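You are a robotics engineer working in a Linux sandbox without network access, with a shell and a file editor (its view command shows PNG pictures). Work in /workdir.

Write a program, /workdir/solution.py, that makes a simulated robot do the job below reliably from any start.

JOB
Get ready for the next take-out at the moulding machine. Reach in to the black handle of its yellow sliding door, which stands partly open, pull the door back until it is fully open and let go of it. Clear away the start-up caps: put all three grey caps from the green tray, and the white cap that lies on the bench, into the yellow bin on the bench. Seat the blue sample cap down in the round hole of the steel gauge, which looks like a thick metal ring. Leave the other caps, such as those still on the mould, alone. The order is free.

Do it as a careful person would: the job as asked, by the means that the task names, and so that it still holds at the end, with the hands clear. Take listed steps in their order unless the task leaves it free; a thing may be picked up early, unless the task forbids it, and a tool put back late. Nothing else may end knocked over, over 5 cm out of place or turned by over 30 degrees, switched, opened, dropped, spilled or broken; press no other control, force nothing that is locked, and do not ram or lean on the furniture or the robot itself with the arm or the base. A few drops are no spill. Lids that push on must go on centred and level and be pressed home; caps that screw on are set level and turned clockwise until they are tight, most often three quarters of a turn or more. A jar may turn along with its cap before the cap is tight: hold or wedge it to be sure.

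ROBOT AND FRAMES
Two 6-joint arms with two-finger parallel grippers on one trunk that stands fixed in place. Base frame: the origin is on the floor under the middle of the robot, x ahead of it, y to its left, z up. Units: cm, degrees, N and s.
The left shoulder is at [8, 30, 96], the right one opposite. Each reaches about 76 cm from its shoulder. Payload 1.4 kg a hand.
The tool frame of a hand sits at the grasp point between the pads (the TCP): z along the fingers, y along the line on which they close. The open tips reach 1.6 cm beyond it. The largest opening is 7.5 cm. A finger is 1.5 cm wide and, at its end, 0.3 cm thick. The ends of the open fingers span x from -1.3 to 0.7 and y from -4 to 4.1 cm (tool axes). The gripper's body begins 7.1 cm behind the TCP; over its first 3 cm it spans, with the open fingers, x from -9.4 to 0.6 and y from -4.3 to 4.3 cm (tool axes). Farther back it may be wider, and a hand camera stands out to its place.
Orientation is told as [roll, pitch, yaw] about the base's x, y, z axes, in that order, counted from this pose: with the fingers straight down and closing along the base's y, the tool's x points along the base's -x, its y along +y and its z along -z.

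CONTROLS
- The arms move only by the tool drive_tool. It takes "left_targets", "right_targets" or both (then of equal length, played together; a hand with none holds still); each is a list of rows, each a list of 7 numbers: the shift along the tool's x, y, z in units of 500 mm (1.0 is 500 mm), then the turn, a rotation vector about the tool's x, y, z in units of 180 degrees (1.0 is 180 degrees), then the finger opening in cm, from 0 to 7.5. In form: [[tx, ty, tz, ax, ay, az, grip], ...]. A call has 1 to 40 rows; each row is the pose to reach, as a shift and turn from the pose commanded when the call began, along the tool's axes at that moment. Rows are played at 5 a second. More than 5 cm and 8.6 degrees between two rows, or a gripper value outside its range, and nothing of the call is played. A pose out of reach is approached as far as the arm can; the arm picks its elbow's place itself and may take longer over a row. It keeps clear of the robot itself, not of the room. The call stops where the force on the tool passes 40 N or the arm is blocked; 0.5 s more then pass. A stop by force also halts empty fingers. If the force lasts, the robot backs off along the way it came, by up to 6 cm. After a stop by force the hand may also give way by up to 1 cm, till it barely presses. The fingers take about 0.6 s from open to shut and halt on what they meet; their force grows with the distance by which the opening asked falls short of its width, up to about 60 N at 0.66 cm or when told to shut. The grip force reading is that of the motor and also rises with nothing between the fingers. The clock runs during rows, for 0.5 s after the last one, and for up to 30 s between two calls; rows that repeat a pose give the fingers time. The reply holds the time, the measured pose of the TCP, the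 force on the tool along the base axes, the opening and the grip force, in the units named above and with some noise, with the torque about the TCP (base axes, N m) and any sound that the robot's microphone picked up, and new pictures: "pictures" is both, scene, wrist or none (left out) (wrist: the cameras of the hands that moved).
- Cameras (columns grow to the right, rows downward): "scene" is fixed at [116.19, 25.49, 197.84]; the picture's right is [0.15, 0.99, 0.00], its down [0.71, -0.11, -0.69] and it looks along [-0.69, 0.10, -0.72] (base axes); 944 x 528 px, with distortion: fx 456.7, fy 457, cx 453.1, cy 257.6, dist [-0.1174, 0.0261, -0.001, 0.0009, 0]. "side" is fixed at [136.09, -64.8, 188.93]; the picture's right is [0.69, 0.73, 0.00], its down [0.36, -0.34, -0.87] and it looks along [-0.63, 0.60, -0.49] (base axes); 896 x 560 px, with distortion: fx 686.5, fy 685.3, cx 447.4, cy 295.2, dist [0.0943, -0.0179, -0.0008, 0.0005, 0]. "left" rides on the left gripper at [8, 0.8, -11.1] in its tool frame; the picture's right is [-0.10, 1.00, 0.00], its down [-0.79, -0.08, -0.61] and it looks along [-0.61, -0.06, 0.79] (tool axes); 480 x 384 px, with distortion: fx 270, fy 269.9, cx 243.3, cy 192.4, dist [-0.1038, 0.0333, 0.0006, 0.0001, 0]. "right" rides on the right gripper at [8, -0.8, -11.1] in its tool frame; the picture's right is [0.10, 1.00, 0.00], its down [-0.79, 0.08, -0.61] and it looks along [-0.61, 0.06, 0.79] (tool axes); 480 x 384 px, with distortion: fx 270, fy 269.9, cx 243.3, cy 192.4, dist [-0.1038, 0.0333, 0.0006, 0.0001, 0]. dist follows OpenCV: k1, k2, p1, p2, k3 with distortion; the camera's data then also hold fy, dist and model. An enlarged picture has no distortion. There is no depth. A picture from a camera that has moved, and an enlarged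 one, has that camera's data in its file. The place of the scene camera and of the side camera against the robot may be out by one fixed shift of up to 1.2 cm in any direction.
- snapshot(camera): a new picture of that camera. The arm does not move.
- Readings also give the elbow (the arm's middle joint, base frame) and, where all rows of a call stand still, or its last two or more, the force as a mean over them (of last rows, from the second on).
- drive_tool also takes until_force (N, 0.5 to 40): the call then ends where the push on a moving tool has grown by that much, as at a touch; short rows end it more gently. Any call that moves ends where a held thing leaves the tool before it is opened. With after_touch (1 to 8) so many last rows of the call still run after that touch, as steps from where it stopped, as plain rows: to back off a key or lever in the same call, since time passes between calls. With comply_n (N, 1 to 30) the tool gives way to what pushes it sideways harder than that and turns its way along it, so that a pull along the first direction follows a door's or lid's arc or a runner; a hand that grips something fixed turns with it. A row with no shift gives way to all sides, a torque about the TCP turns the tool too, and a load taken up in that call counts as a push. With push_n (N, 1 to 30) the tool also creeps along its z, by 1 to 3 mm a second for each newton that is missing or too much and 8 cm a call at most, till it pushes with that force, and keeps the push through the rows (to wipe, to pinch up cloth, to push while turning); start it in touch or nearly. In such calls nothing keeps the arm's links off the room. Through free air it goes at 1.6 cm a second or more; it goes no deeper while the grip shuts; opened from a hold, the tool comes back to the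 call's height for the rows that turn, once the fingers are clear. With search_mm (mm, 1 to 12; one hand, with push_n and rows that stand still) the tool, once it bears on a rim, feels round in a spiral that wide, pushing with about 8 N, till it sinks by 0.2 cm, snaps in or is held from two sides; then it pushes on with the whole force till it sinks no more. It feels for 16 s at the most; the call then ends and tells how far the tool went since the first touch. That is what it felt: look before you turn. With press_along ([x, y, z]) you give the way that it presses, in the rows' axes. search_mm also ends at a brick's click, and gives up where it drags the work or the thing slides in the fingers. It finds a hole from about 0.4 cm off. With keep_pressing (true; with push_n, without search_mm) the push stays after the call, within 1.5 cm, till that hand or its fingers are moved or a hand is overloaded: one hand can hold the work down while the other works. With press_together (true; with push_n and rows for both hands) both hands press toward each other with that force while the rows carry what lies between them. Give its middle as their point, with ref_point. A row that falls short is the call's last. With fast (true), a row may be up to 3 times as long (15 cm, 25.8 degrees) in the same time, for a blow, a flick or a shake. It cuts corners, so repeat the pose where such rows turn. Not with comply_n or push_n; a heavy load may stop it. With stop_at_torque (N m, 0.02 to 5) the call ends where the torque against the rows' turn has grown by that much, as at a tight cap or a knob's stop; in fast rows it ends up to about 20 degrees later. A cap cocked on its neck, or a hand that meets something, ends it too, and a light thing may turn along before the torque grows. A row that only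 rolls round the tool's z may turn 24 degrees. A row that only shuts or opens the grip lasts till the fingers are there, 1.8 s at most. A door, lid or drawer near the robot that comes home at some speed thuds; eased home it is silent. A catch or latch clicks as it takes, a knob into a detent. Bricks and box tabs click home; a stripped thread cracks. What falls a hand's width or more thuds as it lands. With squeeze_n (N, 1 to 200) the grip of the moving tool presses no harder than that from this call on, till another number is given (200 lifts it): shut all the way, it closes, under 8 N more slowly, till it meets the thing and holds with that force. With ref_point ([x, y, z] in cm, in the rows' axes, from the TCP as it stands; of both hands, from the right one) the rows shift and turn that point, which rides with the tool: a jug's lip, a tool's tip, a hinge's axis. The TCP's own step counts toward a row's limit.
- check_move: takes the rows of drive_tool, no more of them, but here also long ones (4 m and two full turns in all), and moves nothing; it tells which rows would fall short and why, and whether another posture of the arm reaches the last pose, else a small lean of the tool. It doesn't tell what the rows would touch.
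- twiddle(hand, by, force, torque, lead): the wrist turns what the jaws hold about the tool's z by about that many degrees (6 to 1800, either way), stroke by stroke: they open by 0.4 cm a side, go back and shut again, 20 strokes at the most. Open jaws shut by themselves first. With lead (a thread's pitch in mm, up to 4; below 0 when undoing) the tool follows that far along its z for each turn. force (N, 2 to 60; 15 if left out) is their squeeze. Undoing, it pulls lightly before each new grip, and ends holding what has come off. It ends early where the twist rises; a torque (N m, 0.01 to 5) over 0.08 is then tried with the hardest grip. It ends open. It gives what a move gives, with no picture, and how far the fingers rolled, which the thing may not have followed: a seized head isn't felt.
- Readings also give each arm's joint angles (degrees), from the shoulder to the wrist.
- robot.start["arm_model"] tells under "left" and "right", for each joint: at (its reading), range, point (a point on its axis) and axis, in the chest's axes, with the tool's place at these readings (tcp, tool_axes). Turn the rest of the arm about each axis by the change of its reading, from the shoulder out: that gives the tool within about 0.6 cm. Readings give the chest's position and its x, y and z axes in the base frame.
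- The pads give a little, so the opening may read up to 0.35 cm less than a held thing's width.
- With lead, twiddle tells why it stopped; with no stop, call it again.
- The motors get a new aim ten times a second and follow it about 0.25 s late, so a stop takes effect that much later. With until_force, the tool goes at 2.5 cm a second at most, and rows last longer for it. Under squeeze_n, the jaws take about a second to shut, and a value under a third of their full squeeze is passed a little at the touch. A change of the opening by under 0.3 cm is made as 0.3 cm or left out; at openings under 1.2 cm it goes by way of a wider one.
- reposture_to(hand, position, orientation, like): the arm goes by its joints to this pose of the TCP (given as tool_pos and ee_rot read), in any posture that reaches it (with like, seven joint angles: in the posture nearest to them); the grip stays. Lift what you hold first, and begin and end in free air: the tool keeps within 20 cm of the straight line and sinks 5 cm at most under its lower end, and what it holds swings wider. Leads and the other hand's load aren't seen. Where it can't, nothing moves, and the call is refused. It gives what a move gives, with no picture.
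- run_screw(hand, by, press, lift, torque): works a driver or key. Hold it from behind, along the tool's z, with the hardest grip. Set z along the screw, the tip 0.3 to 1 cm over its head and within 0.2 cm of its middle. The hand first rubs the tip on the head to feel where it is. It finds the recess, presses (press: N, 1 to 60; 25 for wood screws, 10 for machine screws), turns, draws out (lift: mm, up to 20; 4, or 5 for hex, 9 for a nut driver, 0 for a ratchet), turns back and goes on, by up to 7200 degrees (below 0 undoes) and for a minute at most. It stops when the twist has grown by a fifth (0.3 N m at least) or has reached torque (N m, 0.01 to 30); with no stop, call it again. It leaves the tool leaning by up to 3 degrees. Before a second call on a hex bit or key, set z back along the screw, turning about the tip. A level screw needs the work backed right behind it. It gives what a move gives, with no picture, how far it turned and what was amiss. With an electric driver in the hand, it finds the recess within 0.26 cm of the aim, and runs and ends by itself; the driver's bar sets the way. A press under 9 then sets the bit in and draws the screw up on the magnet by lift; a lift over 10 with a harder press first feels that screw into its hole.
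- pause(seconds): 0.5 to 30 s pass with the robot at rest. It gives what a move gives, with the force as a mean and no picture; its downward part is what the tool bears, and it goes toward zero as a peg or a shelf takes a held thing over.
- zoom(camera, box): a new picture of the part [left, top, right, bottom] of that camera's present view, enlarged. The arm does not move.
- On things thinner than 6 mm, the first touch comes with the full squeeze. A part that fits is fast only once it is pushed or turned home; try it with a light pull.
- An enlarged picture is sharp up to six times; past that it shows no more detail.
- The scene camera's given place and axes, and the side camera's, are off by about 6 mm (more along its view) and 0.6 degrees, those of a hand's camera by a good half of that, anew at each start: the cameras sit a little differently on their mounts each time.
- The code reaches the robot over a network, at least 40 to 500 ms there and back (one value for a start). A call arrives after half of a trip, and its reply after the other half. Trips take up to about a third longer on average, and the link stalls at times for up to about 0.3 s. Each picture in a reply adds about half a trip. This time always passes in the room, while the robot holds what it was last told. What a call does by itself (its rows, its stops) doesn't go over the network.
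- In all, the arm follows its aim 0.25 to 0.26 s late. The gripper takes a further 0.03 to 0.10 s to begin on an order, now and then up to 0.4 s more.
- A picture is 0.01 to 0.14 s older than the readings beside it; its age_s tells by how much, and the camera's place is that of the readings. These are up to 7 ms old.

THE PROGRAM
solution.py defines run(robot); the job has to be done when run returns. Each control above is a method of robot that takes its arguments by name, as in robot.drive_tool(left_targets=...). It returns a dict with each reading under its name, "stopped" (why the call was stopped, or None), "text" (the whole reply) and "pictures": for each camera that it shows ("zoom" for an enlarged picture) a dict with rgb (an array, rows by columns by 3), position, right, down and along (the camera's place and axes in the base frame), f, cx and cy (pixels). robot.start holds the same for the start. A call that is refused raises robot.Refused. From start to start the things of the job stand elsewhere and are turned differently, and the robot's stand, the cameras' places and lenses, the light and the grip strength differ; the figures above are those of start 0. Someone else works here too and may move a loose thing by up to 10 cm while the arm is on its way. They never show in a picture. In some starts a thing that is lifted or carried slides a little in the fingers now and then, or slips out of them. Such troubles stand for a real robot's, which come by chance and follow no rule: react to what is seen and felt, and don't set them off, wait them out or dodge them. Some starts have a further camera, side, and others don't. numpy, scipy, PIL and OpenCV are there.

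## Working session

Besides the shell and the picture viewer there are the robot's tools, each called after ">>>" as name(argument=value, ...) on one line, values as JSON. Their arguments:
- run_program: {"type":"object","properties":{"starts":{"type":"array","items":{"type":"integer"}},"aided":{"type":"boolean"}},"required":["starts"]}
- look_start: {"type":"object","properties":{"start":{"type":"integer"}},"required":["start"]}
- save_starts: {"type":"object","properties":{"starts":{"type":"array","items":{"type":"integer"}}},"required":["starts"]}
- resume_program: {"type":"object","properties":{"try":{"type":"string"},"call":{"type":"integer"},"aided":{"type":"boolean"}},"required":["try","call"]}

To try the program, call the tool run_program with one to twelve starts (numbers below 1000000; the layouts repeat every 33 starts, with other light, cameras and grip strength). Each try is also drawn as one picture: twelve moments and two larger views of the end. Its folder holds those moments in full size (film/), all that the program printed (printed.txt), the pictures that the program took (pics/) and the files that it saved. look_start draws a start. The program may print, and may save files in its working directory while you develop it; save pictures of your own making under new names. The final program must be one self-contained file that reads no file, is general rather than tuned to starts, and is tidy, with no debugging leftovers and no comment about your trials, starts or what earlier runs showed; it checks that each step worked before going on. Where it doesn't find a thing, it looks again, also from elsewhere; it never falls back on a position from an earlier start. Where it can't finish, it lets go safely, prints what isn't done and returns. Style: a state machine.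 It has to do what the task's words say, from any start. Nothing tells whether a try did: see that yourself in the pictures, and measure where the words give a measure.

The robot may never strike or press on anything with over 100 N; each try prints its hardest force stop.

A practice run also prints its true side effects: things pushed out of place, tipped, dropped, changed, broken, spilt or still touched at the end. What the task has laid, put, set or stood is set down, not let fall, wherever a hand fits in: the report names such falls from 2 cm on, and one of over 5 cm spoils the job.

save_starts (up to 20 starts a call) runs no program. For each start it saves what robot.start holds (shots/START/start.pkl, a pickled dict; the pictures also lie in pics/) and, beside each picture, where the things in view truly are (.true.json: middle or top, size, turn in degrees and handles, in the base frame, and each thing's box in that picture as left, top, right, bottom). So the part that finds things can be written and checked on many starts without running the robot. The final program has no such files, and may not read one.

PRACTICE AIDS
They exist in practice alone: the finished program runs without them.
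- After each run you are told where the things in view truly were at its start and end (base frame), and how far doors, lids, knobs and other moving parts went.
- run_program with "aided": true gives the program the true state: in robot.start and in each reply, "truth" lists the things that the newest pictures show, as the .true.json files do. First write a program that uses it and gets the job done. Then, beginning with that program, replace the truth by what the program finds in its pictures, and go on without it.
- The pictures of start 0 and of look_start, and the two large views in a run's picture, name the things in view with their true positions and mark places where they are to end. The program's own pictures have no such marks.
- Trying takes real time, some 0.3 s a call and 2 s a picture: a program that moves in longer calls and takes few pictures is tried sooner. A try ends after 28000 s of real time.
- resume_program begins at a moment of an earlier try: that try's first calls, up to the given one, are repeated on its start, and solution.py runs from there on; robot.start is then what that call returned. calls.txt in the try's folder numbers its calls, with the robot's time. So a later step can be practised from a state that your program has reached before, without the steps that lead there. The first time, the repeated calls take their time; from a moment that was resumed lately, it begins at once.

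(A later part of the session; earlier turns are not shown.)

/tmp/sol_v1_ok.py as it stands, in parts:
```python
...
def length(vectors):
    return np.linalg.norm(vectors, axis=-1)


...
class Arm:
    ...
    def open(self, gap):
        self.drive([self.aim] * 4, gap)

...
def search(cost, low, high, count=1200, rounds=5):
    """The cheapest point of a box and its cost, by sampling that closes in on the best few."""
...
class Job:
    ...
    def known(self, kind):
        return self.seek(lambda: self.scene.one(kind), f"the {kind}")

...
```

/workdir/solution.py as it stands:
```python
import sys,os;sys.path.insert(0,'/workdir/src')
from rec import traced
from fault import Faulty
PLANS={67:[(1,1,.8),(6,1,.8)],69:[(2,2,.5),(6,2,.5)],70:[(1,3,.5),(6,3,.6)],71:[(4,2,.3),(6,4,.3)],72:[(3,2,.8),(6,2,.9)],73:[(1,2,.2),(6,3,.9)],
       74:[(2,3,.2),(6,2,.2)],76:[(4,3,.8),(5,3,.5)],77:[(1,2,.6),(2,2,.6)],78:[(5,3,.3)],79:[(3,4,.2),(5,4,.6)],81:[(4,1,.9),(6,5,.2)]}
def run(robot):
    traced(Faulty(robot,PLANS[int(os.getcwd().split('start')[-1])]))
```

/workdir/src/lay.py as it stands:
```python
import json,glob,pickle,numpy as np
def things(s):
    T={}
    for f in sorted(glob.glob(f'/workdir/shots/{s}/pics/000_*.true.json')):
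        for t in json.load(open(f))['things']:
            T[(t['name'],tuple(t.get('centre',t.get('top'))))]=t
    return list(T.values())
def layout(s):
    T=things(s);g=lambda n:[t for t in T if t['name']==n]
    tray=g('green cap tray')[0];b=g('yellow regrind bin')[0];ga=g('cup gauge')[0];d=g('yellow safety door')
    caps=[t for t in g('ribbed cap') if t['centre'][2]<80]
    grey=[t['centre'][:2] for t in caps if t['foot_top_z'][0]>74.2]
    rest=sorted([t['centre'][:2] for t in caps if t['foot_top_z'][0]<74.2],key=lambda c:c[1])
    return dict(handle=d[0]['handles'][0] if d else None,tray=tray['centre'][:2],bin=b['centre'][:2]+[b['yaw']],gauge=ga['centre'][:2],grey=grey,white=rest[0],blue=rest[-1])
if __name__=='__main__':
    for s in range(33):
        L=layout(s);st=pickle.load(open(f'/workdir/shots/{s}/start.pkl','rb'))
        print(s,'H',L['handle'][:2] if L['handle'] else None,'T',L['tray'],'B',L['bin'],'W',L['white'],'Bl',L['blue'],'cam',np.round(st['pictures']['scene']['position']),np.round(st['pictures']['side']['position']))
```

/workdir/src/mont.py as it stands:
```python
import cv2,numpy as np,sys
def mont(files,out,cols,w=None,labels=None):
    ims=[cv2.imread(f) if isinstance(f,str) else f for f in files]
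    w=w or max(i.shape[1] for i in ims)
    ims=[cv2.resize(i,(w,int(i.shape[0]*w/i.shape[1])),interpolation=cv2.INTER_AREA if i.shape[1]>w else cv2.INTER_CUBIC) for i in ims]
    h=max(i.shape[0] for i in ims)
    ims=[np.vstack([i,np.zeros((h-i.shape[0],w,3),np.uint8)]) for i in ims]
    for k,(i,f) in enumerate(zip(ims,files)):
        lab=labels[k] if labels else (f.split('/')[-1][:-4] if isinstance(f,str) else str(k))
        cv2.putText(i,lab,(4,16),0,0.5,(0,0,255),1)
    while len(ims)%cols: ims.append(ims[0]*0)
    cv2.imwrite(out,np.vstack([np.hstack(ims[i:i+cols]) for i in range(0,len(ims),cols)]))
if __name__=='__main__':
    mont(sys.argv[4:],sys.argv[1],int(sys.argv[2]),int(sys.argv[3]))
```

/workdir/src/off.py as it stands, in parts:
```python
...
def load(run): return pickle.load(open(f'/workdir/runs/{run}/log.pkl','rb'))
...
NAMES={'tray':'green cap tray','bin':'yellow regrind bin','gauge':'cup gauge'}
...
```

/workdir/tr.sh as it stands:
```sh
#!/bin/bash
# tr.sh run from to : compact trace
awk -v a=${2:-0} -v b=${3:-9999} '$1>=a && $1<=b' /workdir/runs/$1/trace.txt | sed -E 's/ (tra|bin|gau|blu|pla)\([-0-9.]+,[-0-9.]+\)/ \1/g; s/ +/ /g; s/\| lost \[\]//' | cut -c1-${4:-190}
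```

>>> run_program(starts=[67,69,70,71,72,73,74,76,77,78,79,81], aided=true)

```text
start 67: the program ran to its end; ended at 470 s after 184 calls; force stops 0; side effects: none; picture: runs/024_start67/film.png
truly, at the start (base frame, cm): yellow safety door middle [6.4, 55.6, 151.0], slid to 50.0 (shut 0.0, open 82.0); ribbed cap middle [47.0, 25.6, 75.7], turned 0.0 degrees; yellow regrind bin middle [60.9, -8.5, 79.0], turned 60.0 degrees; ribbed cap middle [53.5, 25.9, 75.7], turned 40.0 degrees; ribbed cap middle [47.2, 19.1, 75.7], turned 80.0 degrees; ribbed cap middle [49.9, 35.5, 75.3], turned 180.0 degrees; bore of the cup gauge top [59.0, 39.1, 74.4], turned 0.0 degrees; ribbed cap middle [38.5, -11.9, 75.3], turned -171.0 degrees; green cap tray middle [57.0, 20.1, 75.7], turned 0.0 degrees; cup gauge middle [59.0, 39.1, 75.0], turned 0.0 degrees; left bench drawer middle [65.0, -6.7, 61.6], slid to 0.0 (shut 0.0, open 36.0)
truly, at the end (base frame, cm): yellow safety door middle [-25.6, 55.6, 151.0], slid to 82.0 (shut 0.0, open 82.0); ribbed cap middle [61.4, -14.2, 75.7], turned 6.0 degrees; yellow regrind bin middle [60.9, -8.5, 79.0], turned 60.0 degrees; ribbed cap middle [61.2, -5.0, 75.7], turned 15.0 degrees; ribbed cap middle [55.6, -9.3, 75.7], turned 101.0 degrees; ribbed cap middle [58.9, 39.4, 75.8], turned 138.0 degrees; bore of the cup gauge top [58.9, 39.4, 74.4], turned 0.0 degrees; ribbed cap middle [65.6, -8.8, 75.7], turned -91.0 degrees
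truly, parts that move: yellow safety door slides from 0 (shut) to 820 (open) mm: 500 at the start, 500 to 820 on the way, 820 at the end; left bench drawer slides from 0 (shut) to 360 (open) mm: 0 at the start, 0 to 0 on the way, 0 at the end; mould cleaner spray button slides from 0 (shut) to 3 (open) mm: -0 at the start, -0 to -0 on the way, -0 at the end
FAULT 1 1 3 10
Setback in pick_start_up_cap: the cap has slipped from the fingers
FAULT 6 1 3 10
Setback in pick_sample: the cap has slipped from the fingers

start 69: the program ran to its end; ended at 382 s after 184 calls; force stops 0; side effects: good cap was dropped, not set down; ribbed cap was let fall 11 cm into its place; picture: runs/024_start69/film.png
truly, at the start (base frame, cm): yellow safety door middle [1.4, 70.6, 151.0], slid to 50.0 (shut 0.0, open 82.0); ribbed cap middle [38.1, 37.5, 75.7], turned 0.0 degrees; yellow regrind bin middle [58.3, 9.1, 79.0], turned 6.0 degrees; ribbed cap middle [44.6, 37.8, 75.7], turned 40.0 degrees; ribbed cap middle [38.3, 31.0, 75.7], turned 80.0 degrees; ribbed cap middle [35.7, 60.6, 75.3], turned -158.0 degrees; bore of the cup gauge top [50.1, 51.0, 74.4], turned 0.0 degrees; ribbed cap middle [30.7, -1.7, 75.3], turned -180.0 degrees; green cap tray middle [48.1, 32.0, 75.7], turned 0.0 degrees; cup gauge middle [50.1, 51.0, 75.0], turned 0.0 degrees; left bench drawer middle [60.0, 8.3, 61.6], slid to 0.0 (shut 0.0, open 36.0)
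truly, at the end (base frame, cm): yellow safety door middle [-30.6, 70.6, 151.0], slid to 82.0 (shut 0.0, open 82.0); ribbed cap middle [47.8, 27.5, 75.7], turned -50.0 degrees; yellow regrind bin middle [58.3, 9.1, 79.0], turned 6.0 degrees; ribbed cap middle [52.3, 12.8, 75.7], turned 33.0 degrees; ribbed cap middle [52.3, 5.3, 75.7], turned 86.0 degrees; ribbed cap middle [50.1, 51.1, 75.8], turned 145.0 degrees; bore of the cup gauge top [50.0, 51.1, 74.4], turned 0.0 degrees; ribbed cap middle [63.6, 13.3, 75.7], turned 167.0 degrees; green cap tray middle [48.1, 32.0, 75.7], turned 0.0 degrees
truly, parts that move: yellow safety door slides from 0 (shut) to 820 (open) mm: 500 at the start, 500 to 820 on the way, 820 at the end; left bench drawer slides from 0 (shut) to 360 (open) mm: 0 at the start, 0 to 0 on the way, 0 at the end; bench scale tare button slides from 0 (shut) to 2 (open) mm: -0 at the start, -0 to -0 on the way, -0 at the end
FAULT 2 2 9 22
Setback in deliver: the cap has slipped from the fingers
Setback in pick_start_up_cap: no grasp for the cap
Setback in pick_start_up_cap: no grasp for the cap
Setback in pick_start_up_cap: no grasp for the cap
Setback in pick_start_up_cap: no grasp for the cap
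Setback in pick_start_up_cap: no grasp for the cap
Setback in pick_start_up_cap: no grasp for the cap
Setback in pick_start_up_cap: no grasp for the cap
Setback in pick_start_up_cap: no grasp for the cap
Setback in pick_start_up_cap: no grasp for the cap
Setback in pick_start_up_cap: no grasp for the cap
Setback in pick_start_up_cap: no grasp for the cap
Not done: put the three grey caps and the white cap into the bin

start 70: the program ran to its end; ended at 561 s after 208 calls; force stops 0; side effects: good cap was dropped, not set down; ribbed cap was let fall 13 cm into its place; picture: runs/024_start70/film.png
truly, at the start (base frame, cm): yellow safety door middle [1.4, 70.6, 151.0], slid to 50.0 (shut 0.0, open 82.0); ribbed cap middle [45.8, 37.5, 75.7], turned 0.0 degrees; yellow regrind bin middle [65.8, 3.2, 79.0], turned -139.0 degrees; ribbed cap middle [52.3, 37.8, 75.7], turned 40.0 degrees; ribbed cap middle [46.0, 31.0, 75.7], turned 80.0 degrees; ribbed cap middle [33.0, 47.3, 75.3], turned 107.0 degrees; bore of the cup gauge top [57.8, 51.0, 74.4], turned 0.0 degrees; ribbed cap middle [42.2, 16.2, 75.3], turned -46.0 degrees; green cap tray middle [55.8, 32.0, 75.7], turned 0.0 degrees; cup gauge middle [57.8, 51.0, 75.0], turned 0.0 degrees; left bench drawer middle [60.0, 8.3, 61.6], slid to 0.0 (shut 0.0, open 36.0)
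truly, at the end (base frame, cm): yellow safety door middle [-30.6, 70.6, 151.0], slid to 82.0 (shut 0.0, open 82.0); ribbed cap middle [67.2, 7.7, 78.3], turned -66.0 degrees; yellow regrind bin middle [65.8, 3.2, 79.0], turned -139.0 degrees; ribbed cap middle [60.7, 1.4, 77.3], turned 61.0 degrees; ribbed cap middle [66.4, 6.3, 75.7], turned 94.0 degrees; ribbed cap middle [57.8, 50.9, 75.8], turned 81.0 degrees; bore of the cup gauge top [57.8, 50.9, 74.4], turned 0.0 degrees; ribbed cap middle [68.2, -0.6, 75.7], turned -30.0 degrees
truly, parts that move: yellow safety door slides from 0 (shut) to 820 (open) mm: 500 at the start, 500 to 820 on the way, 820 at the end; left bench drawer slides from 0 (shut) to 360 (open) mm: 0 at the start, 0 to 0 on the way, 0 at the end; bench scale tare button slides from 0 (shut) to 2 (open) mm: -0 at the start, -0 to -0 on the way, -0 at the end; mould cleaner spray button slides from 0 (shut) to 3 (open) mm: -0 at the start, -0 to -0 on the way, -0 at the end
FAULT 1 3 4 11
Setback in deliver: the cap has slipped from the fingers
Setback in pick_start_up_cap: no grasp for the cap
Setback in find_start_up_cap: a start-up cap is not to be seen
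Setback in find_start_up_cap: a start-up cap is not to be seen
Not done: put the three grey caps and the white cap into the bin

start 71: the program ran to its end; ended at 592 s after 241 calls; force stops 0; side effects: none; picture: runs/024_start71/film.png
truly, at the start (base frame, cm): yellow safety door middle [1.4, 65.6, 151.0], slid to 50.0 (shut 0.0, open 82.0); ribbed cap middle [42.0, 28.1, 75.7], turned 0.0 degrees; yellow regrind bin middle [58.1, -1.7, 79.0], turned -23.0 degrees; ribbed cap middle [48.5, 28.4, 75.7], turned 40.0 degrees; ribbed cap middle [42.2, 21.6, 75.7], turned 80.0 degrees; ribbed cap middle [30.2, 38.1, 75.3], turned 168.0 degrees; bore of the cup gauge top [54.0, 41.6, 74.4], turned 0.0 degrees; ribbed cap middle [38.5, -5.1, 75.3], turned -148.0 degrees; green cap tray middle [52.0, 22.6, 75.7], turned 0.0 degrees; cup gauge middle [54.0, 41.6, 75.0], turned 0.0 degrees; left bench drawer middle [60.0, 3.3, 61.6], slid to 0.0 (shut 0.0, open 36.0)
truly, at the end (base frame, cm): yellow safety door middle [-30.6, 65.6, 151.0], slid to 82.0 (shut 0.0, open 82.0); ribbed cap middle [62.7, -6.2, 75.7], turned 0.0 degrees; yellow regrind bin middle [58.1, -1.7, 79.0], turned -23.0 degrees; ribbed cap middle [54.6, 4.5, 75.7], turned 15.0 degrees; ribbed cap middle [51.9, -2.5, 75.7], turned 59.0 degrees; ribbed cap middle [54.1, 41.4, 75.8], turned 104.0 degrees; bore of the cup gauge top [54.1, 41.4, 74.4], turned 0.0 degrees; ribbed cap middle [64.3, 0.8, 75.7], turned 151.0 degrees; green cap tray middle [52.0, 22.6, 75.7], turned 0.0 degrees
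truly, parts that move: yellow safety door slides from 0 (shut) to 820 (open) mm: 500 at the start, 500 to 820 on the way, 820 at the end; left bench drawer slides from 0 (shut) to 360 (open) mm: 0 at the start, 0 to 0 on the way, 0 at the end; mould cleaner spray button slides from 0 (shut) to 3 (open) mm: -0 at the start, -0 to -0 on the way, -0 at the end
FAULT 4 2 4 19
Setback in deliver: the cap has slipped from the fingers
Setback in pick_start_up_cap: no grasp for the cap
FAULT 6 4 2 11
Setback in insert_sample: the cap has slipped from the fingers
Setback in check_sample: the cap is not seated
Setback in free_sample: no grasp for the cap
Setback in insert_sample: the cap and the gauge are not both to be seen
Setback in insert_sample: the cap and the gauge are not both to be seen
Setback in insert_sample: the cap and the gauge are not both to be seen

start 72: the program ran to its end; ended at 580 s after 202 calls; force stops 0; side effects: none; picture: runs/024_start72/film.png
truly, at the start (base frame, cm): yellow safety door middle [6.4, 55.6, 151.0], slid to 50.0 (shut 0.0, open 82.0); ribbed cap middle [47.0, 27.0, 75.7], turned 0.0 degrees; yellow regrind bin middle [62.8, -3.7, 79.0], turned -110.0 degrees; ribbed cap middle [53.5, 27.3, 75.7], turned 40.0 degrees; ribbed cap middle [47.2, 20.5, 75.7], turned 80.0 degrees; ribbed cap middle [38.3, 37.7, 75.3], turned -28.0 degrees; bore of the cup gauge top [59.0, 40.5, 74.4], turned 0.0 degrees; ribbed cap middle [44.0, -11.1, 75.3], turned 19.0 degrees; green cap tray middle [57.0, 21.5, 75.7], turned 0.0 degrees; cup gauge middle [59.0, 40.5, 75.0], turned 0.0 degrees; left bench drawer middle [65.0, -6.7, 61.6], slid to 0.0 (shut 0.0, open 36.0)
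truly, at the end (base frame, cm): yellow safety door middle [-25.6, 55.6, 151.0], slid to 82.0 (shut 0.0, open 82.0); ribbed cap middle [65.1, -7.0, 77.4], turned -141.0 degrees; yellow regrind bin middle [62.8, -3.7, 79.0], turned -110.0 degrees; ribbed cap middle [64.4, 0.9, 75.7], turned 30.0 degrees; ribbed cap middle [58.9, -5.8, 75.7], turned 112.0 degrees; ribbed cap middle [59.0, 40.6, 75.8], turned -20.0 degrees; bore of the cup gauge top [59.0, 40.6, 74.4], turned 0.0 degrees; ribbed cap middle [64.9, -9.7, 75.7], turned 63.0 degrees
truly, parts that move: yellow safety door slides from 0 (shut) to 820 (open) mm: 500 at the start, 500 to 820 on the way, 820 at the end; left bench drawer slides from 0 (shut) to 360 (open) mm: 0 at the start, 0 to 0 on the way, 0 at the end; mould cleaner spray button slides from 0 (shut) to 3 (open) mm: -0 at the start, -0 to -0 on the way, -0 at the end
FAULT 3 2 10 17
Setback in deliver: the cap has slipped from the fingers
Setback in pick_start_up_cap: the cap is no longer at its place
Setback in pick_start_up_cap: the fingers do not get down beside the cap
FAULT 6 2 6 13
Setback in offer_sample: the cap has slipped from the fingers
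Setback in free_sample: no grasp for the cap

start 73: the program ran to its end; ended at 532 s after 233 calls; force stops 0; side effects: none; picture: runs/024_start73/film.png
truly, at the start (base frame, cm): yellow safety door middle [1.4, 75.6, 151.0], slid to 50.0 (shut 0.0, open 82.0); ribbed cap middle [42.0, 36.2, 75.7], turned 0.0 degrees; yellow regrind bin middle [57.4, 6.3, 79.0], turned 93.0 degrees; ribbed cap middle [48.5, 36.5, 75.7], turned 40.0 degrees; ribbed cap middle [42.2, 29.7, 75.7], turned 80.0 degrees; ribbed cap middle [33.2, 58.8, 75.3], turned 36.0 degrees; bore of the cup gauge top [54.0, 49.7, 74.4], turned 0.0 degrees; ribbed cap middle [29.7, 19.4, 75.3], turned -62.0 degrees; green cap tray middle [52.0, 30.7, 75.7], turned 0.0 degrees; cup gauge middle [54.0, 49.7, 75.0], turned 0.0 degrees; left bench drawer middle [60.0, 13.3, 61.6], slid to 0.0 (shut 0.0, open 36.0)
truly, at the end (base frame, cm): yellow safety door middle [-30.6, 75.6, 151.0], slid to 82.0 (shut 0.0, open 82.0); ribbed cap middle [57.0, 11.7, 75.7], turned -56.0 degrees; yellow regrind bin middle [58.4, 5.4, 79.0], turned 94.0 degrees; ribbed cap middle [54.6, 4.5, 75.7], turned 33.0 degrees; ribbed cap middle [62.0, 8.7, 75.7], turned 13.0 degrees; ribbed cap middle [53.6, 49.5, 75.8], turned 33.0 degrees; bore of the cup gauge top [53.6, 49.5, 74.4], turned 1.0 degrees; ribbed cap middle [60.8, 0.3, 75.7], turned 11.0 degrees; green cap tray middle [52.0, 30.7, 75.7], turned 0.0 degrees
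truly, parts that move: yellow safety door slides from 0 (shut) to 820 (open) mm: 500 at the start, 500 to 820 on the way, 820 at the end; left bench drawer slides from 0 (shut) to 360 (open) mm: 0 at the start, 0 to 0 on the way, 0 at the end; mould cleaner spray button slides from 0 (shut) to 3 (open) mm: -0 at the start, -0 to -0 on the way, -0 at the end
FAULT 1 2 3 18
Setback in deliver: the cap has slipped from the fingers
Setback in pick_start_up_cap: no grasp for the cap
Setback in pick_start_up_cap: the fingers do not get down beside the cap
Setback in pick_start_up_cap: the fingers do not get down beside the cap
Setback in pick_start_up_cap: no grasp for the cap
Setback in pick_start_up_cap: no grasp for the cap
Setback in pick_start_up_cap: no grasp for the cap
Setback in pick_start_up_cap: the cap is no longer at its place
FAULT 6 3 2 9
Setback in offer_sample: the cap has slipped from the fingers
Setback in check_sample: the cap is not seated

start 74: the program ran to its end; ended at 448 s after 200 calls; force stops 0; side effects: good cap was dropped, not set down; ribbed cap was let fall 17 cm into its place; picture: runs/024_start74/film.png
truly, at the start (base frame, cm): yellow safety door middle [1.4, 70.6, 151.0], slid to 50.0 (shut 0.0, open 82.0); ribbed cap middle [42.0, 33.9, 75.7], turned 0.0 degrees; yellow regrind bin middle [60.7, 4.9, 79.0], turned 19.0 degrees; ribbed cap middle [48.5, 34.2, 75.7], turned 40.0 degrees; ribbed cap middle [42.2, 27.4, 75.7], turned 80.0 degrees; ribbed cap middle [39.8, 51.3, 75.3], turned -167.0 degrees; bore of the cup gauge top [54.0, 47.4, 74.4], turned 0.0 degrees; ribbed cap middle [32.3, 5.0, 75.3], turned -114.0 degrees; green cap tray middle [52.0, 28.4, 75.7], turned 0.0 degrees; cup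 gauge middle [54.0, 47.4, 75.0], turned 0.0 degrees; left bench drawer middle [60.0, 8.3, 61.6], slid to 0.0 (shut 0.0, open 36.0)
truly, at the end (base frame, cm): yellow safety door middle [-30.6, 70.6, 151.0], slid to 82.0 (shut 0.0, open 82.0); ribbed cap middle [54.0, 7.1, 78.3], turned 13.0 degrees; yellow regrind bin middle [60.7, 4.9, 79.0], turned 19.0 degrees; ribbed cap middle [54.0, 6.7, 75.7], turned 52.0 degrees; ribbed cap middle [66.2, 7.2, 75.7], turned 135.0 degrees; ribbed cap middle [54.0, 47.3, 75.8], turned 170.0 degrees; bore of the cup gauge top [54.0, 47.3, 74.4], turned 0.0 degrees; ribbed cap middle [55.9, 0.1, 75.7], turned -52.0 degrees; green cap tray middle [52.0, 28.4, 75.7], turned 0.0 degrees
truly, parts that move: yellow safety door slides from 0 (shut) to 820 (open) mm: 500 at the start, 500 to 820 on the way, 820 at the end; left bench drawer slides from 0 (shut) to 360 (open) mm: 0 at the start, 0 to 0 on the way, 0 at the end; mould cleaner spray button slides from 0 (shut) to 3 (open) mm: -0 at the start, -0 to -0 on the way, -0 at the end
FAULT 2 3 2 15
Setback in deliver: the cap has slipped from the fingers
Setback in pick_start_up_cap: the cap is no longer at its place
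Setback in find_start_up_cap: a start-up cap is not to be seen
Setback in find_start_up_cap: a start-up cap is not to be seen
Not done: put the three grey caps and the white cap into the bin

start 76: the program ran to its end; ended at 663 s after 290 calls; force stops 0; side effects: sample cap was dropped, not set down; good cap was dropped, not set down; ribbed cap was let fall 12 cm into its place; picture: runs/024_start76/film.png
truly, at the start (base frame, cm): yellow safety door middle [1.4, 70.6, 151.0], slid to 50.0 (shut 0.0, open 82.0); ribbed cap middle [42.0, 32.5, 75.7], turned 0.0 degrees; yellow regrind bin middle [59.8, 6.3, 79.0], turned 0.0 degrees; ribbed cap middle [48.5, 32.8, 75.7], turned 40.0 degrees; ribbed cap middle [42.2, 26.0, 75.7], turned 80.0 degrees; ribbed cap middle [41.4, 55.8, 75.3], turned 13.0 degrees; bore of the cup gauge top [54.0, 46.0, 74.4], turned 0.0 degrees; ribbed cap middle [32.9, 13.0, 75.3], turned -88.0 degrees; green cap tray middle [52.0, 27.0, 75.7], turned 0.0 degrees; cup gauge middle [54.0, 46.0, 75.0], turned 0.0 degrees; left bench drawer middle [60.0, 8.3, 61.6], slid to 0.0 (shut 0.0, open 36.0)
truly, at the end (base frame, cm): yellow safety door middle [-30.6, 70.6, 151.0], slid to 82.0 (shut 0.0, open 82.0); ribbed cap middle [65.8, 2.3, 75.7], turned -120.0 degrees; yellow regrind bin middle [59.8, 6.3, 79.0], turned 0.0 degrees; ribbed cap middle [54.1, 11.1, 75.7], turned 34.0 degrees; ribbed cap middle [66.6, 10.9, 75.7], turned 3.0 degrees; ribbed cap middle [54.2, 46.0, 77.0], turned -10.0 degrees; bore of the cup gauge top [54.0, 46.0, 74.4], turned 0.0 degrees; ribbed cap middle [53.5, 5.0, 75.7], turned -57.0 degrees; green cap tray middle [52.0, 27.0, 75.7], turned 0.0 degrees
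truly, parts that move: yellow safety door slides from 0 (shut) to 820 (open) mm: 500 at the start, 500 to 820 on the way, 820 at the end; left bench drawer slides from 0 (shut) to 360 (open) mm: 0 at the start, 0 to 0 on the way, 0 at the end; bench scale tare button slides from 0 (shut) to 2 (open) mm: -0 at the start, -0 to -0 on the way, -0 at the end; mould cleaner spray button slides from 0 (shut) to 3 (open) mm: -0 at the start, -0 to -0 on the way, -0 at the end
FAULT 4 3 4 11
Setback in deliver: the cap has slipped from the fingers
Setback in pick_start_up_cap: the cap is no longer at its place
Setback in find_start_up_cap: a start-up cap is not to be seen
Setback in find_start_up_cap: a start-up cap is not to be seen
FAULT 5 3 3 10
Setback in offer_sample: the cap has slipped from the fingers
Setback in check_sample: the cap is not seated
Setback in free_sample: no grasp for the cap
Setback in check_sample: the cap is not seated
Setback in free_sample: no grasp for the cap
Setback in check_sample: the cap is not seated
Setback in free_sample: no grasp for the cap
Setback in check_sample: the cap is not seated
Setback in free_sample: no grasp for the cap
Setback in check_sample: the cap is not seated
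Setback in free_sample: no grasp for the cap
Setback in check_sample: the cap is not seated
Not done: put the three grey caps and the white cap into the bin
Not done: seat the blue cap in the gauge

start 77: the program ran to its end; ended at 1059 s after 376 calls; force stops 0; side effects: regrind bin was pushed out of place; picture: runs/024_start77/film.png
truly, at the start (base frame, cm): yellow safety door middle [1.4, 70.6, 151.0], slid to 50.0 (shut 0.0, open 82.0); ribbed cap middle [42.0, 32.1, 75.7], turned 0.0 degrees; yellow regrind bin middle [56.1, 0.7, 79.0], turned 2.0 degrees; ribbed cap middle [48.5, 32.4, 75.7], turned 40.0 degrees; ribbed cap middle [42.2, 25.6, 75.7], turned 80.0 degrees; ribbed cap middle [30.7, 40.0, 75.3], turned -100.0 degrees; bore of the cup gauge top [54.0, 45.6, 74.4], turned 0.0 degrees; ribbed cap middle [36.7, 8.8, 75.3], turned -114.0 degrees; green cap tray middle [52.0, 26.6, 75.7], turned 0.0 degrees; cup gauge middle [54.0, 45.6, 75.0], turned 0.0 degrees; left bench drawer middle [60.0, 8.3, 61.6], slid to 0.0 (shut 0.0, open 36.0)
truly, at the end (base frame, cm): yellow safety door middle [-30.6, 70.6, 151.0], slid to 82.0 (shut 0.0, open 82.0); ribbed cap middle [56.2, -1.2, 75.7], turned -9.0 degrees; yellow regrind bin middle [62.7, 0.2, 79.0], turned -1.0 degrees; ribbed cap middle [40.8, 12.1, 76.9], turned 0.0 degrees; ribbed cap middle [68.7, 3.9, 75.7], turned 77.0 degrees; ribbed cap middle [54.0, 45.7, 75.8], turned -119.0 degrees; bore of the cup gauge top [54.0, 45.7, 74.4], turned 0.0 degrees; ribbed cap middle [60.4, 4.7, 75.7], turned -78.0 degrees
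truly, parts that move: yellow safety door slides from 0 (shut) to 820 (open) mm: 500 at the start, 500 to 820 on the way, 820 at the end; left bench drawer slides from 0 (shut) to 360 (open) mm: 0 at the start, 0 to 0 on the way, 0 at the end; bench scale tare button slides from 0 (shut) to 2 (open) mm: -0 at the start, -0 to -0 on the way, -0 at the end; mould cleaner spray button slides from 0 (shut) to 3 (open) mm: -0 at the start, -0 to -0 on the way, -0 at the end
FAULT 1 2 8 17
Setback in deliver: the cap has slipped from the fingers
Setback in pick_start_up_cap: the cap is no longer at its place
FAULT 2 2 7 15
Setback in deliver: the cap has slipped from the fingers
Setback in pick_start_up_cap: no grasp for the cap where it is now
Setback in pick_start_up_cap: the fingers do not get down beside the cap
Setback in pick_start_up_cap: the fingers have missed the cap
Setback in pick_start_up_cap: the cap is no longer at its place
Setback in pick_start_up_cap: the cap is no longer at its place
Setback in pick_start_up_cap: the cap is no longer at its place
Setback in pick_start_up_cap: the cap is no longer at its place
Setback in pick_start_up_cap: the cap is no longer at its place
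Setback in pick_start_up_cap: the cap is no longer at its place
Not done: put the three grey caps and the white cap into the bin

start 78: the program ran to its end; ended at 452 s after 179 calls; force stops 0; side effects: ribbed cap was let fall 2 cm into its place; ribbed cap was let fall 2 cm into its place; picture: runs/024_start78/film.png
truly, at the start (base frame, cm): yellow safety door middle [6.4, 70.6, 151.0], slid to 50.0 (shut 0.0, open 82.0); ribbed cap middle [51.8, 37.5, 75.7], turned 0.0 degrees; yellow regrind bin middle [67.5, 0.8, 79.0], turned 171.0 degrees; ribbed cap middle [58.3, 37.8, 75.7], turned 40.0 degrees; ribbed cap middle [52.0, 31.0, 75.7], turned 80.0 degrees; ribbed cap middle [39.6, 43.7, 75.3], turned 71.0 degrees; bore of the cup gauge top [63.8, 51.0, 74.4], turned 0.0 degrees; ribbed cap middle [37.8, 2.8, 75.3], turned 14.0 degrees; green cap tray middle [61.8, 32.0, 75.7], turned 0.0 degrees; cup gauge middle [63.8, 51.0, 75.0], turned 0.0 degrees; left bench drawer middle [65.0, 8.3, 61.6], slid to 0.0 (shut 0.0, open 36.0)
truly, at the end (base frame, cm): yellow safety door middle [-25.6, 70.6, 151.0], slid to 82.0 (shut 0.0, open 82.0); ribbed cap middle [71.2, 4.2, 75.7], turned -17.0 degrees; yellow regrind bin middle [67.5, 0.8, 79.0], turned 171.0 degrees; ribbed cap middle [64.3, 4.0, 75.7], turned 13.0 degrees; ribbed cap middle [62.5, -3.2, 75.7], turned 67.0 degrees; ribbed cap middle [63.9, 50.0, 75.8], turned 56.0 degrees; bore of the cup gauge top [63.9, 50.0, 74.4], turned 0.0 degrees; ribbed cap middle [69.4, -1.3, 75.7], turned 43.0 degrees
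truly, parts that move: yellow safety door slides from 0 (shut) to 820 (open) mm: 500 at the start, 500 to 820 on the way, 820 at the end; left bench drawer slides from 0 (shut) to 360 (open) mm: 0 at the start, 0 to 0 on the way, 0 at the end; mould cleaner spray button slides from 0 (shut) to 3 (open) mm: -0 at the start, -0 to -0 on the way, -0 at the end
FAULT 5 3 1 9
Setback in offer_sample: the cap has slipped from the fingers
Setback in check_sample: the cap is not seated

start 79: the program ran to its end; ended at 609 s after 231 calls; force stops 0; side effects: none; picture: runs/024_start79/film.png
truly, at the start (base frame, cm): yellow safety door middle [6.4, 55.6, 151.0], slid to 50.0 (shut 0.0, open 82.0); ribbed cap middle [37.4, 22.5, 75.7], turned 0.0 degrees; yellow regrind bin middle [53.9, -12.8, 79.0], turned -148.0 degrees; ribbed cap middle [43.9, 22.8, 75.7], turned 40.0 degrees; ribbed cap middle [37.6, 16.0, 75.7], turned 80.0 degrees; ribbed cap middle [32.5, 34.9, 75.3], turned -91.0 degrees; bore of the cup gauge top [49.4, 36.0, 74.4], turned 0.0 degrees; ribbed cap middle [33.4, -7.5, 75.3], turned -145.0 degrees; cup gauge middle [49.4, 36.0, 75.0], turned 0.0 degrees; green cap tray middle [47.4, 17.0, 75.7], turned 0.0 degrees; left bench drawer middle [65.0, -6.7, 61.6], slid to 0.0 (shut 0.0, open 36.0)
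truly, at the end (base frame, cm): yellow safety door middle [-25.6, 55.6, 151.0], slid to 82.0 (shut 0.0, open 82.0); ribbed cap middle [52.3, -18.6, 75.7], turned 51.0 degrees; yellow regrind bin middle [53.9, -12.8, 79.0], turned -148.0 degrees; ribbed cap middle [47.9, -15.0, 75.7], turned 73.0 degrees; ribbed cap middle [58.4, -8.8, 75.7], turned 43.0 degrees; ribbed cap middle [50.0, 35.5, 75.8], turned -43.0 degrees; bore of the cup gauge top [50.0, 35.5, 74.4], turned 0.0 degrees; ribbed cap middle [50.6, -9.7, 75.7], turned 176.0 degrees; cup gauge middle [50.0, 35.5, 75.0], turned 0.0 degrees
truly, parts that move: yellow safety door slides from 0 (shut) to 820 (open) mm: 500 at the start, 500 to 820 on the way, 820 at the end; left bench drawer slides from 0 (shut) to 360 (open) mm: 0 at the start, 0 to 0 on the way, 0 at the end
Setback in pick_start_up_cap: the cap is no longer at its place
FAULT 5 4 4 11
Setback in insert_sample: the cap has slipped from the fingers
Setback in free_sample: no grasp for the cap
Setback in insert_sample: out of reach
Setback in insert_sample: the cap does not go into the hole
Setback in insert_sample: the cap does not go into the hole
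Setback in set_aside: no place to stand the cap
Setback in set_aside: no place to stand the cap
Setback in set_aside: no place to stand the cap
Setback in set_aside: no place to stand the cap
Setback in free_sample: no grasp for the cap

start 81: the program ran to its end; ended at 426 s after 172 calls; force stops 0; side effects: ribbed cap was let fall 2 cm into its place; picture: runs/024_start81/film.png
truly, at the start (base frame, cm): yellow safety door middle [1.4, 65.6, 151.0], slid to 50.0 (shut 0.0, open 82.0); ribbed cap middle [38.7, 32.5, 75.7], turned 0.0 degrees; yellow regrind bin middle [61.8, -3.3, 79.0], turned 36.0 degrees; ribbed cap middle [45.2, 32.8, 75.7], turned 40.0 degrees; ribbed cap middle [38.9, 26.0, 75.7], turned 80.0 degrees; ribbed cap middle [38.9, 54.6, 75.3], turned 36.0 degrees; bore of the cup gauge top [50.7, 46.0, 74.4], turned 0.0 degrees; ribbed cap middle [39.6, 2.0, 75.3], turned -177.0 degrees; green cap tray middle [48.7, 27.0, 75.7], turned 0.0 degrees; cup gauge middle [50.7, 46.0, 75.0], turned 0.0 degrees; left bench drawer middle [60.0, 3.3, 61.6], slid to 0.0 (shut 0.0, open 36.0)
truly, at the end (base frame, cm): yellow safety door middle [-30.6, 65.6, 151.0], slid to 82.0 (shut 0.0, open 82.0); ribbed cap middle [69.8, -3.5, 75.7], turned -102.0 degrees; yellow regrind bin middle [61.8, -3.3, 79.0], turned 36.0 degrees; ribbed cap middle [56.6, -6.7, 75.7], turned 62.0 degrees; ribbed cap middle [61.2, -2.0, 75.7], turned 44.0 degrees; ribbed cap middle [49.6, 48.5, 75.8], turned 67.0 degrees; bore of the cup gauge top [49.6, 48.5, 74.4], turned -1.0 degrees; ribbed cap middle [61.9, -8.8, 75.7], turned 173.0 degrees; green cap tray middle [48.7, 27.0, 75.7], turned 0.0 degrees
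truly, parts that move: yellow safety door slides from 0 (shut) to 820 (open) mm: 500 at the start, 500 to 820 on the way, 820 at the end; left bench drawer slides from 0 (shut) to 360 (open) mm: 0 at the start, 0 to 0 on the way, 0 at the end; bench scale tare button slides from 0 (shut) to 2 (open) mm: -0 at the start, -0 to -0 on the way, -0 at the end; mould cleaner spray button slides from 0 (shut) to 3 (open) mm: -0 at the start, -0 to -0 on the way, -0 at the end
FAULT 4 1 3 10
Setback in pick_start_up_cap: the cap has slipped from the fingers
FAULT 6 5 1 11
Setback in insert_sample: the cap has slipped from the fingers
```

```bash
cd /workdir; cp /tmp/sol_v1_ok.py solution.py; export OMP_NUM_THREADS=1 OPENBLAS_NUM_THREADS=1; cat > /tmp/t2.py <<'E'
import sys;sys.path.insert(0,'/workdir/src')
from off import *
# true resting states of caps and boxes whenever they change
for run in sys.argv[1:]:
    log=load(run);known=[];print(run)
    for n,(name,kw,r) in enumerate(log):
        for x in r.get('truth') or []:
            if x['name'] in NAMES.values() or x['name']=='ribbed cap':
                c=np.r_[x['centre'],x.get('tilt',0)/8]
                if (c[2]<78.6 or x['name']!='ribbed cap') and min([length(c-k) for nm,k in known if nm==x['name']],default=9)>0.9:
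                    known.append((x['name'],c))
                    if n: print('  ',n,x['name'][:8],x['centre'],x.get('tilt'),end=';')
    print()
E
python3 /tmp/t2.py 024_start69 024_start77 024_start76 024_start73 024_start72 024_start71 024_start79 024_start70 024_start74; ./tr.sh 024_start69 28 48 150
```

```text
024_start69
   18 ribbed c [52.3, 12.8, 76.3] 0;   29 ribbed c [47.8, 27.5, 75.7] 0;   47 ribbed c [52.4, 5.4, 77.0] 15;   48 ribbed c [52.3, 5.3, 75.7] 0;   62 ribbed c [63.8, 13.4, 77.0] 16;   63 ribbed c [63.6, 13.3, 75.7] 0;   113 ribbed c [50.5, 50.9, 77.8] 17;   115 ribbed c [50.0, 51.0, 75.8] 0;
024_start77
   13 ribbed c [41.5, 12.7, 76.9] 90;   30 ribbed c [52.5, 12.0, 75.3] 0;   44 ribbed c [49.9, -0.5, 76.9] 10;   45 ribbed c [49.7, -1.0, 75.7] 0;   60 ribbed c [40.5, 12.7, 76.9] 90;   68 ribbed c [53.5, 5.1, 76.2] 2;   78 ribbed c [56.1, -1.2, 75.7] 0;   78 yellow r [62.6, 0.2, 79.0] 0;   78 ribbed c [60.3, 4.8, 75.7] 0;   98 ribbed c [68.4, 3.7, 77.7] 35;   99 ribbed c [68.7, 3.9, 75.7] 0;   134 ribbed c [40.7, 13.3, 77.1] 76;   134 green ca [52.1, 25.2, 75.8] 0;   307 ribbed c [54.2, 45.3, 77.7] 18;   308 ribbed c [54.0, 45.7, 76.0] 0;
024_start76
   18 ribbed c [54.2, 10.8, 76.2] 1;   34 ribbed c [53.5, 4.9, 76.3] 10;   35 ribbed c [53.5, 5.0, 75.7] 0;   51 ribbed c [65.9, 10.5, 76.6] 20;   52 ribbed c [66.2, 10.6, 76.0] 6;   65 ribbed c [65.8, 2.3, 75.7] 0;   65 ribbed c [66.6, 10.9, 75.7] 0;   132 ribbed c [54.2, 46.0, 77.0] 28;
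024_start73
   13 ribbed c [52.9, 29.9, 75.7] 0;   28 ribbed c [56.1, 12.5, 76.2] 2;   47 ribbed c [53.5, 5.6, 76.0] 1;   64 ribbed c [61.3, 9.5, 76.4] 8;   65 ribbed c [61.1, 9.5, 75.7] 0;   75 ribbed c [56.8, 12.0, 75.7] 0;   75 yellow r [58.2, 5.7, 79.0] 0;   75 ribbed c [54.3, 4.9, 75.7] 0;   75 ribbed c [61.8, 8.9, 75.7] 0;   120 ribbed c [60.4, 0.7, 77.1] 21;   121 ribbed c [60.8, 0.3, 75.7] 0;   133 ribbed c [53.6, 48.4, 77.3] 0;   164 ribbed c [54.2, 49.9, 77.8] 17;   166 ribbed c [53.6, 49.5, 76.3] 1;
024_start72
   19 ribbed c [64.2, 1.4, 77.6] 11;   20 ribbed c [64.4, 0.9, 75.7] 0;   37 ribbed c [58.9, -6.0, 76.9] 12;   38 ribbed c [58.9, -5.8, 75.7] 0;   49 ribbed c [53.2, 6.2, 75.3] 180;   74 ribbed c [64.2, -9.6, 77.3] 24;   75 ribbed c [64.9, -9.7, 75.7] 0;   101 ribbed c [64.9, -7.1, 78.2] 159;   102 ribbed c [65.1, -7.0, 77.4] 134;   114 ribbed c [50.1, 39.3, 75.3] 0;   136 ribbed c [59.1, 40.3, 77.6] 17;   137 ribbed c [58.9, 40.6, 76.2] 0;
024_start71
   18 ribbed c [54.5, 4.6, 76.0] 1;   35 ribbed c [51.9, -2.4, 76.7] 14;   36 ribbed c [51.9, -2.5, 75.7] 0;   51 ribbed c [64.0, 0.9, 77.4] 25;   52 ribbed c [64.4, 0.7, 75.7] 0;   62 ribbed c [46.4, 21.9, 75.7] 0;   85 ribbed c [62.8, -5.9, 76.6] 9;   86 ribbed c [62.7, -6.2, 75.7] 0;   102 ribbed c [54.0, 41.7, 77.0] 29;   156 ribbed c [51.6, 27.9, 76.9] 28;   157 ribbed c [51.6, 28.1, 75.7] 0;   174 ribbed c [54.1, 41.9, 77.8] 17;   176 ribbed c [54.1, 41.4, 75.8] 0;
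024_start79
   20 ribbed c [48.0, -15.3, 77.0] 24;   21 ribbed c [48.0, -15.2, 75.7] 0;   36 ribbed c [58.7, -8.7, 77.3] 22;   37 ribbed c [58.4, -8.8, 75.7] 0;   44 ribbed c [36.8, 14.3, 75.7] 0;   45 ribbed c [36.7, 12.9, 75.7] 0;   61 ribbed c [50.6, -9.7, 76.1] 0;   79 ribbed c [52.4, -18.7, 76.9] 13;   80 ribbed c [52.3, -18.6, 75.7] 0;   95 ribbed c [49.2, 35.6, 77.0] 26;   125 ribbed c [49.0, 35.8, 77.8] 18;   127 ribbed c [51.0, 35.4, 77.5] 4;   138 ribbed c [51.1, 34.4, 77.5] 5;   138 cup gaug [50.2, 35.3, 75.0] 0;   166 ribbed c [50.4, 35.0, 77.7] 18;   167 ribbed c [50.0, 35.5, 76.6] 2;
024_start70
   15 ribbed c [60.7, 1.4, 77.3] 90;   29 ribbed c [66.2, 6.2, 76.8] 27;   30 ribbed c [66.6, 6.3, 75.7] 0;   47 ribbed c [66.9, -0.8, 77.9] 34;   48 ribbed c [68.2, -0.6, 75.7] 0;   66 ribbed c [67.3, 7.6, 78.3] 1;   140 ribbed c [57.7, 51.2, 77.8] 17;   142 ribbed c [57.8, 50.9, 76.0] 0;
024_start74
   18 ribbed c [53.9, 7.0, 76.2] 2;   31 ribbed c [66.2, 7.2, 75.7] 0;   53 ribbed c [54.1, 7.0, 78.3] 2;   68 ribbed c [56.1, -0.1, 77.0] 17;   69 ribbed c [55.9, 0.1, 75.7] 0;   134 ribbed c [54.1, 47.6, 77.5] 17;   135 ribbed c [54.0, 47.3, 75.9] 0;
 28 82 deliver left
 29 88 SETBACK the cap has slipped from the fingers [51.01 11.68 96.25] gap 0.0
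 29 88 recover left
 31 91 find_start_up_cap left
 31 91 pick_start_up_cap left
 33 94 look bin tra pla*(52.3,13.0)err(0.05,0.23)  inbin 0
 33 94 SETBACK no grasp for the cap [49.37 14.41 91.26] gap 1.51
 33 94 recover left
 35 98 find_start_up_cap left
 35 98 pick_start_up_cap left
 37 104 look bin gau tra pla*(38.5,31.3)err(0.15,0.29)  inbin 0
 39 108 look bin gau tra pla*(38.5,31.2)err(0.22,0.15)  inbin 0
 42 116 deliver left
 44 122 look bin*(58.2,9.3)err(-0.12,0.21) pla  inbin 1 held True [-0.19 2.68 1.37] tilt 7
 46 128 look bin*(58.1,9.2)err(-0.17,0.10) pla  inbin 1 held True [-0.18 2.68 1.33] tilt 16
 47 134 release left [51.92 3.4 78.77] [2, 12, -16] gap 0.31 cap z 76.81 tilt 15
```

```bash
cd /workdir; export OMP_NUM_THREADS=1 OPENBLAS_NUM_THREADS=1; grep -h "  ! " runs/0{1,2}*/trace.txt | sed -E 's/^ *[0-9]+ +[0-9]+ +//; s/[0-9]+/N/g' | cut -c1-140 | sort | uniq -c | sort -rn | head; cat > /tmp/t3.py <<'E'
import sys,glob,os,re;sys.path.insert(0,'/workdir/src')
from off import *
from collections import Counter
C=Counter()
for d in sorted(glob.glob('/workdir/runs/022_*')+glob.glob('/workdir/runs/024_*')):
    log=load(os.path.basename(d))
    for n,(name,kw,r) in enumerate(log):
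        for k,v in r.items():
            if 'sound' in k or 'heard' in k: C[k,re.sub(r'[0-9.]+','N',str(v))]+=1
    rows=[l for l in open(d+'/trace.txt') if ' held ' in l or 'release' in l or 'SETBACK' in l];o=[];last=None
    for l in rows:
        m=re.search(r'held (\w+) \[(.*)\]',l)
        if not m: last=None;continue
        v=np.array(m[2].split(),float)
        if last is not None and length(v-last)>0.45 or m[1]=='False' or abs(v[0])>0.8: o.append('%s:%s%s'%(l.split()[0],m[1][0],v))
        last=v
    print(os.path.basename(d),*o)
print(C)
E
python3 /tmp/t3.py; ./tr.sh 022_start58 6 30 150
```

```text
      8 ! stopped in row N (left hand): the force on the tool passed its limit at N N (the readings are from after the stop); the commanded pose is 
      1 ! stopped in row N (right hand): the force on the tool passed its limit at N N (the readings are from after the stop); the commanded pose is
      1 ! stopped in row N (left hand): the held thing left the tool; the commanded pose is now the measured one 
      1 ! None 
022_start34
022_start38
022_start39
022_start40
022_start41
022_start42 103:T[ 0.85  0.01  1.6 ] 105:T[ 0.86  0.06  1.59] 107:T[ 0.89  0.11  1.57] 110:T[ 0.86  0.07  1.58] 114:T[ 0.87  0.05  1.57] 116:T[ 0.89  0.04  1.56] 118:T[ 0.89  0.03  1.59] 122:F[ 0.89  0.03  1.59]
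022_start44
022_start46
022_start48
022_start55
022_start58
022_start62 120:T[ 1.02 -0.01  1.57] 122:T[ 1.08  0.02  1.47] 124:T[ 1.09  0.04  1.46] 128:T[ 1.08  0.04  1.47]
024_start67
024_start69
024_start70
024_start71 131:F[-0.11  0.01  1.46] 133:F[-0.11  0.01  1.46] 135:F[-0.11  0.01  1.46] 139:F[-0.11  0.01  1.46] 141:F[-0.11  0.01  1.46] 143:F[-0.11  0.01  1.46] 147:F[-0.11  0.01  1.46] 149:F[-0.11  0.01  1.46] 151:F[-0.11  0.01  1.46] 155:F[-0.11  0.01  1.46]
024_start72 36:F[ 0.44  2.68  1.3 ] 100:T[ 0.6   0.    1.34] 135:T[ 0.82  0.04  1.58] 138:T[ 0.81  0.03  1.63]
024_start73
024_start74
024_start76
024_start77
024_start78
024_start79 112:F[ 0.04  0.01  1.61] 114:F[ 0.04  0.01  1.61] 116:T[ 0.2  -0.28  1.26] 122:T[ 0.37 -0.06  0.94]
024_start81
Counter({('heard', 'thud'): 4})
 7 28 look tra gau pla*(63.1,12.1)err(0.17,-0.71) pla pla pla bin  inbin 0
 9 32 look tra gau pla*(63.0,12.0)err(0.06,-0.75) pla pla bin  inbin 0
 13 42 deliver left
 13 42 set_aside left
 15 48 look tra pla bin  inbin 0 held True [0.52 2.71 1.51] tilt 2
 16 53 release left [ 54.01 -10.58 76.86] [-49, 37, 0] gap 0.31 cap z 75.32 tilt 2
 18 58 find_start_up_cap left
 18 58 pick_start_up_cap left
 21 79 look tra gau pla*(56.6,5.6)err(0.03,-0.39) pla pla  inbin 0
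 23 83 look tra gau pla pla | lost ['plain'] inbin 0
 25 87 look tra gau pla*(62.7,3.0)err(0.15,-0.47) pla pla  inbin 0
 27 91 look tra gau pla*(62.7,3.1)err(0.21,-0.40) pla  inbin 0
```

```bash
cd /workdir; export OMP_NUM_THREADS=1 OPENBLAS_NUM_THREADS=1; grep -H -B6 -A6 "held thing left" runs/0*/trace.txt | cut -c1-200; grep -l "held thing left" runs/*/calls.txt runs/*/printed.txt | head
```

```text
runs/017_start1/trace.txt-123   271       blue-gauge [1.32 0.07 1.74] tilt 4.8 true [0.  0.  0.1] 0 gauge [59.0, 39.1, 75.0] F [-5.6 -0.6 -1.2]
runs/017_start1/trace.txt-125   274    look tra(56.6,19.9) gau*(58.7,38.6)err(-0.28,-0.55) blu(58.7,38.5) | lost [] inbin 1
runs/017_start1/trace.txt-125   274       blue-gauge [-0.01  0.01 -0.43] tilt 4.8 true [0.  0.  0.1] 0 gauge [59.0, 39.1, 75.0] F [13.9  2.5  0.9]
runs/017_start1/trace.txt-125   274 grip_handle left
runs/017_start1/trace.txt-131   289 pull_door left
runs/017_start1/trace.txt-167   341    ! stopped in row 3 (left hand): the force on the tool passed its limit at 41 N (the readings are from after the stop); the commanded pose is now the measured one
runs/017_start1/trace.txt:171   349    ! stopped in row 3 (left hand): the held thing left the tool; the commanded pose is now the measured one 
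runs/017_start1/trace.txt-171   349 SETBACK the handle has slipped from the fingers [ 17.64  50.15 123.75] gap 0.0
runs/017_start1/trace.txt-171   349 recover left
runs/017_start1/trace.txt-173   352 SETBACK out of reach [ 16.29  51.31 123.66] gap 6.41
runs/017_start1/trace.txt-173   352 recover left
runs/017_start1/trace.txt-175   356 SETBACK out of reach [ 16.16  51.4  123.78] gap 6.46
runs/017_start1/trace.txt-175   356 recover left
```

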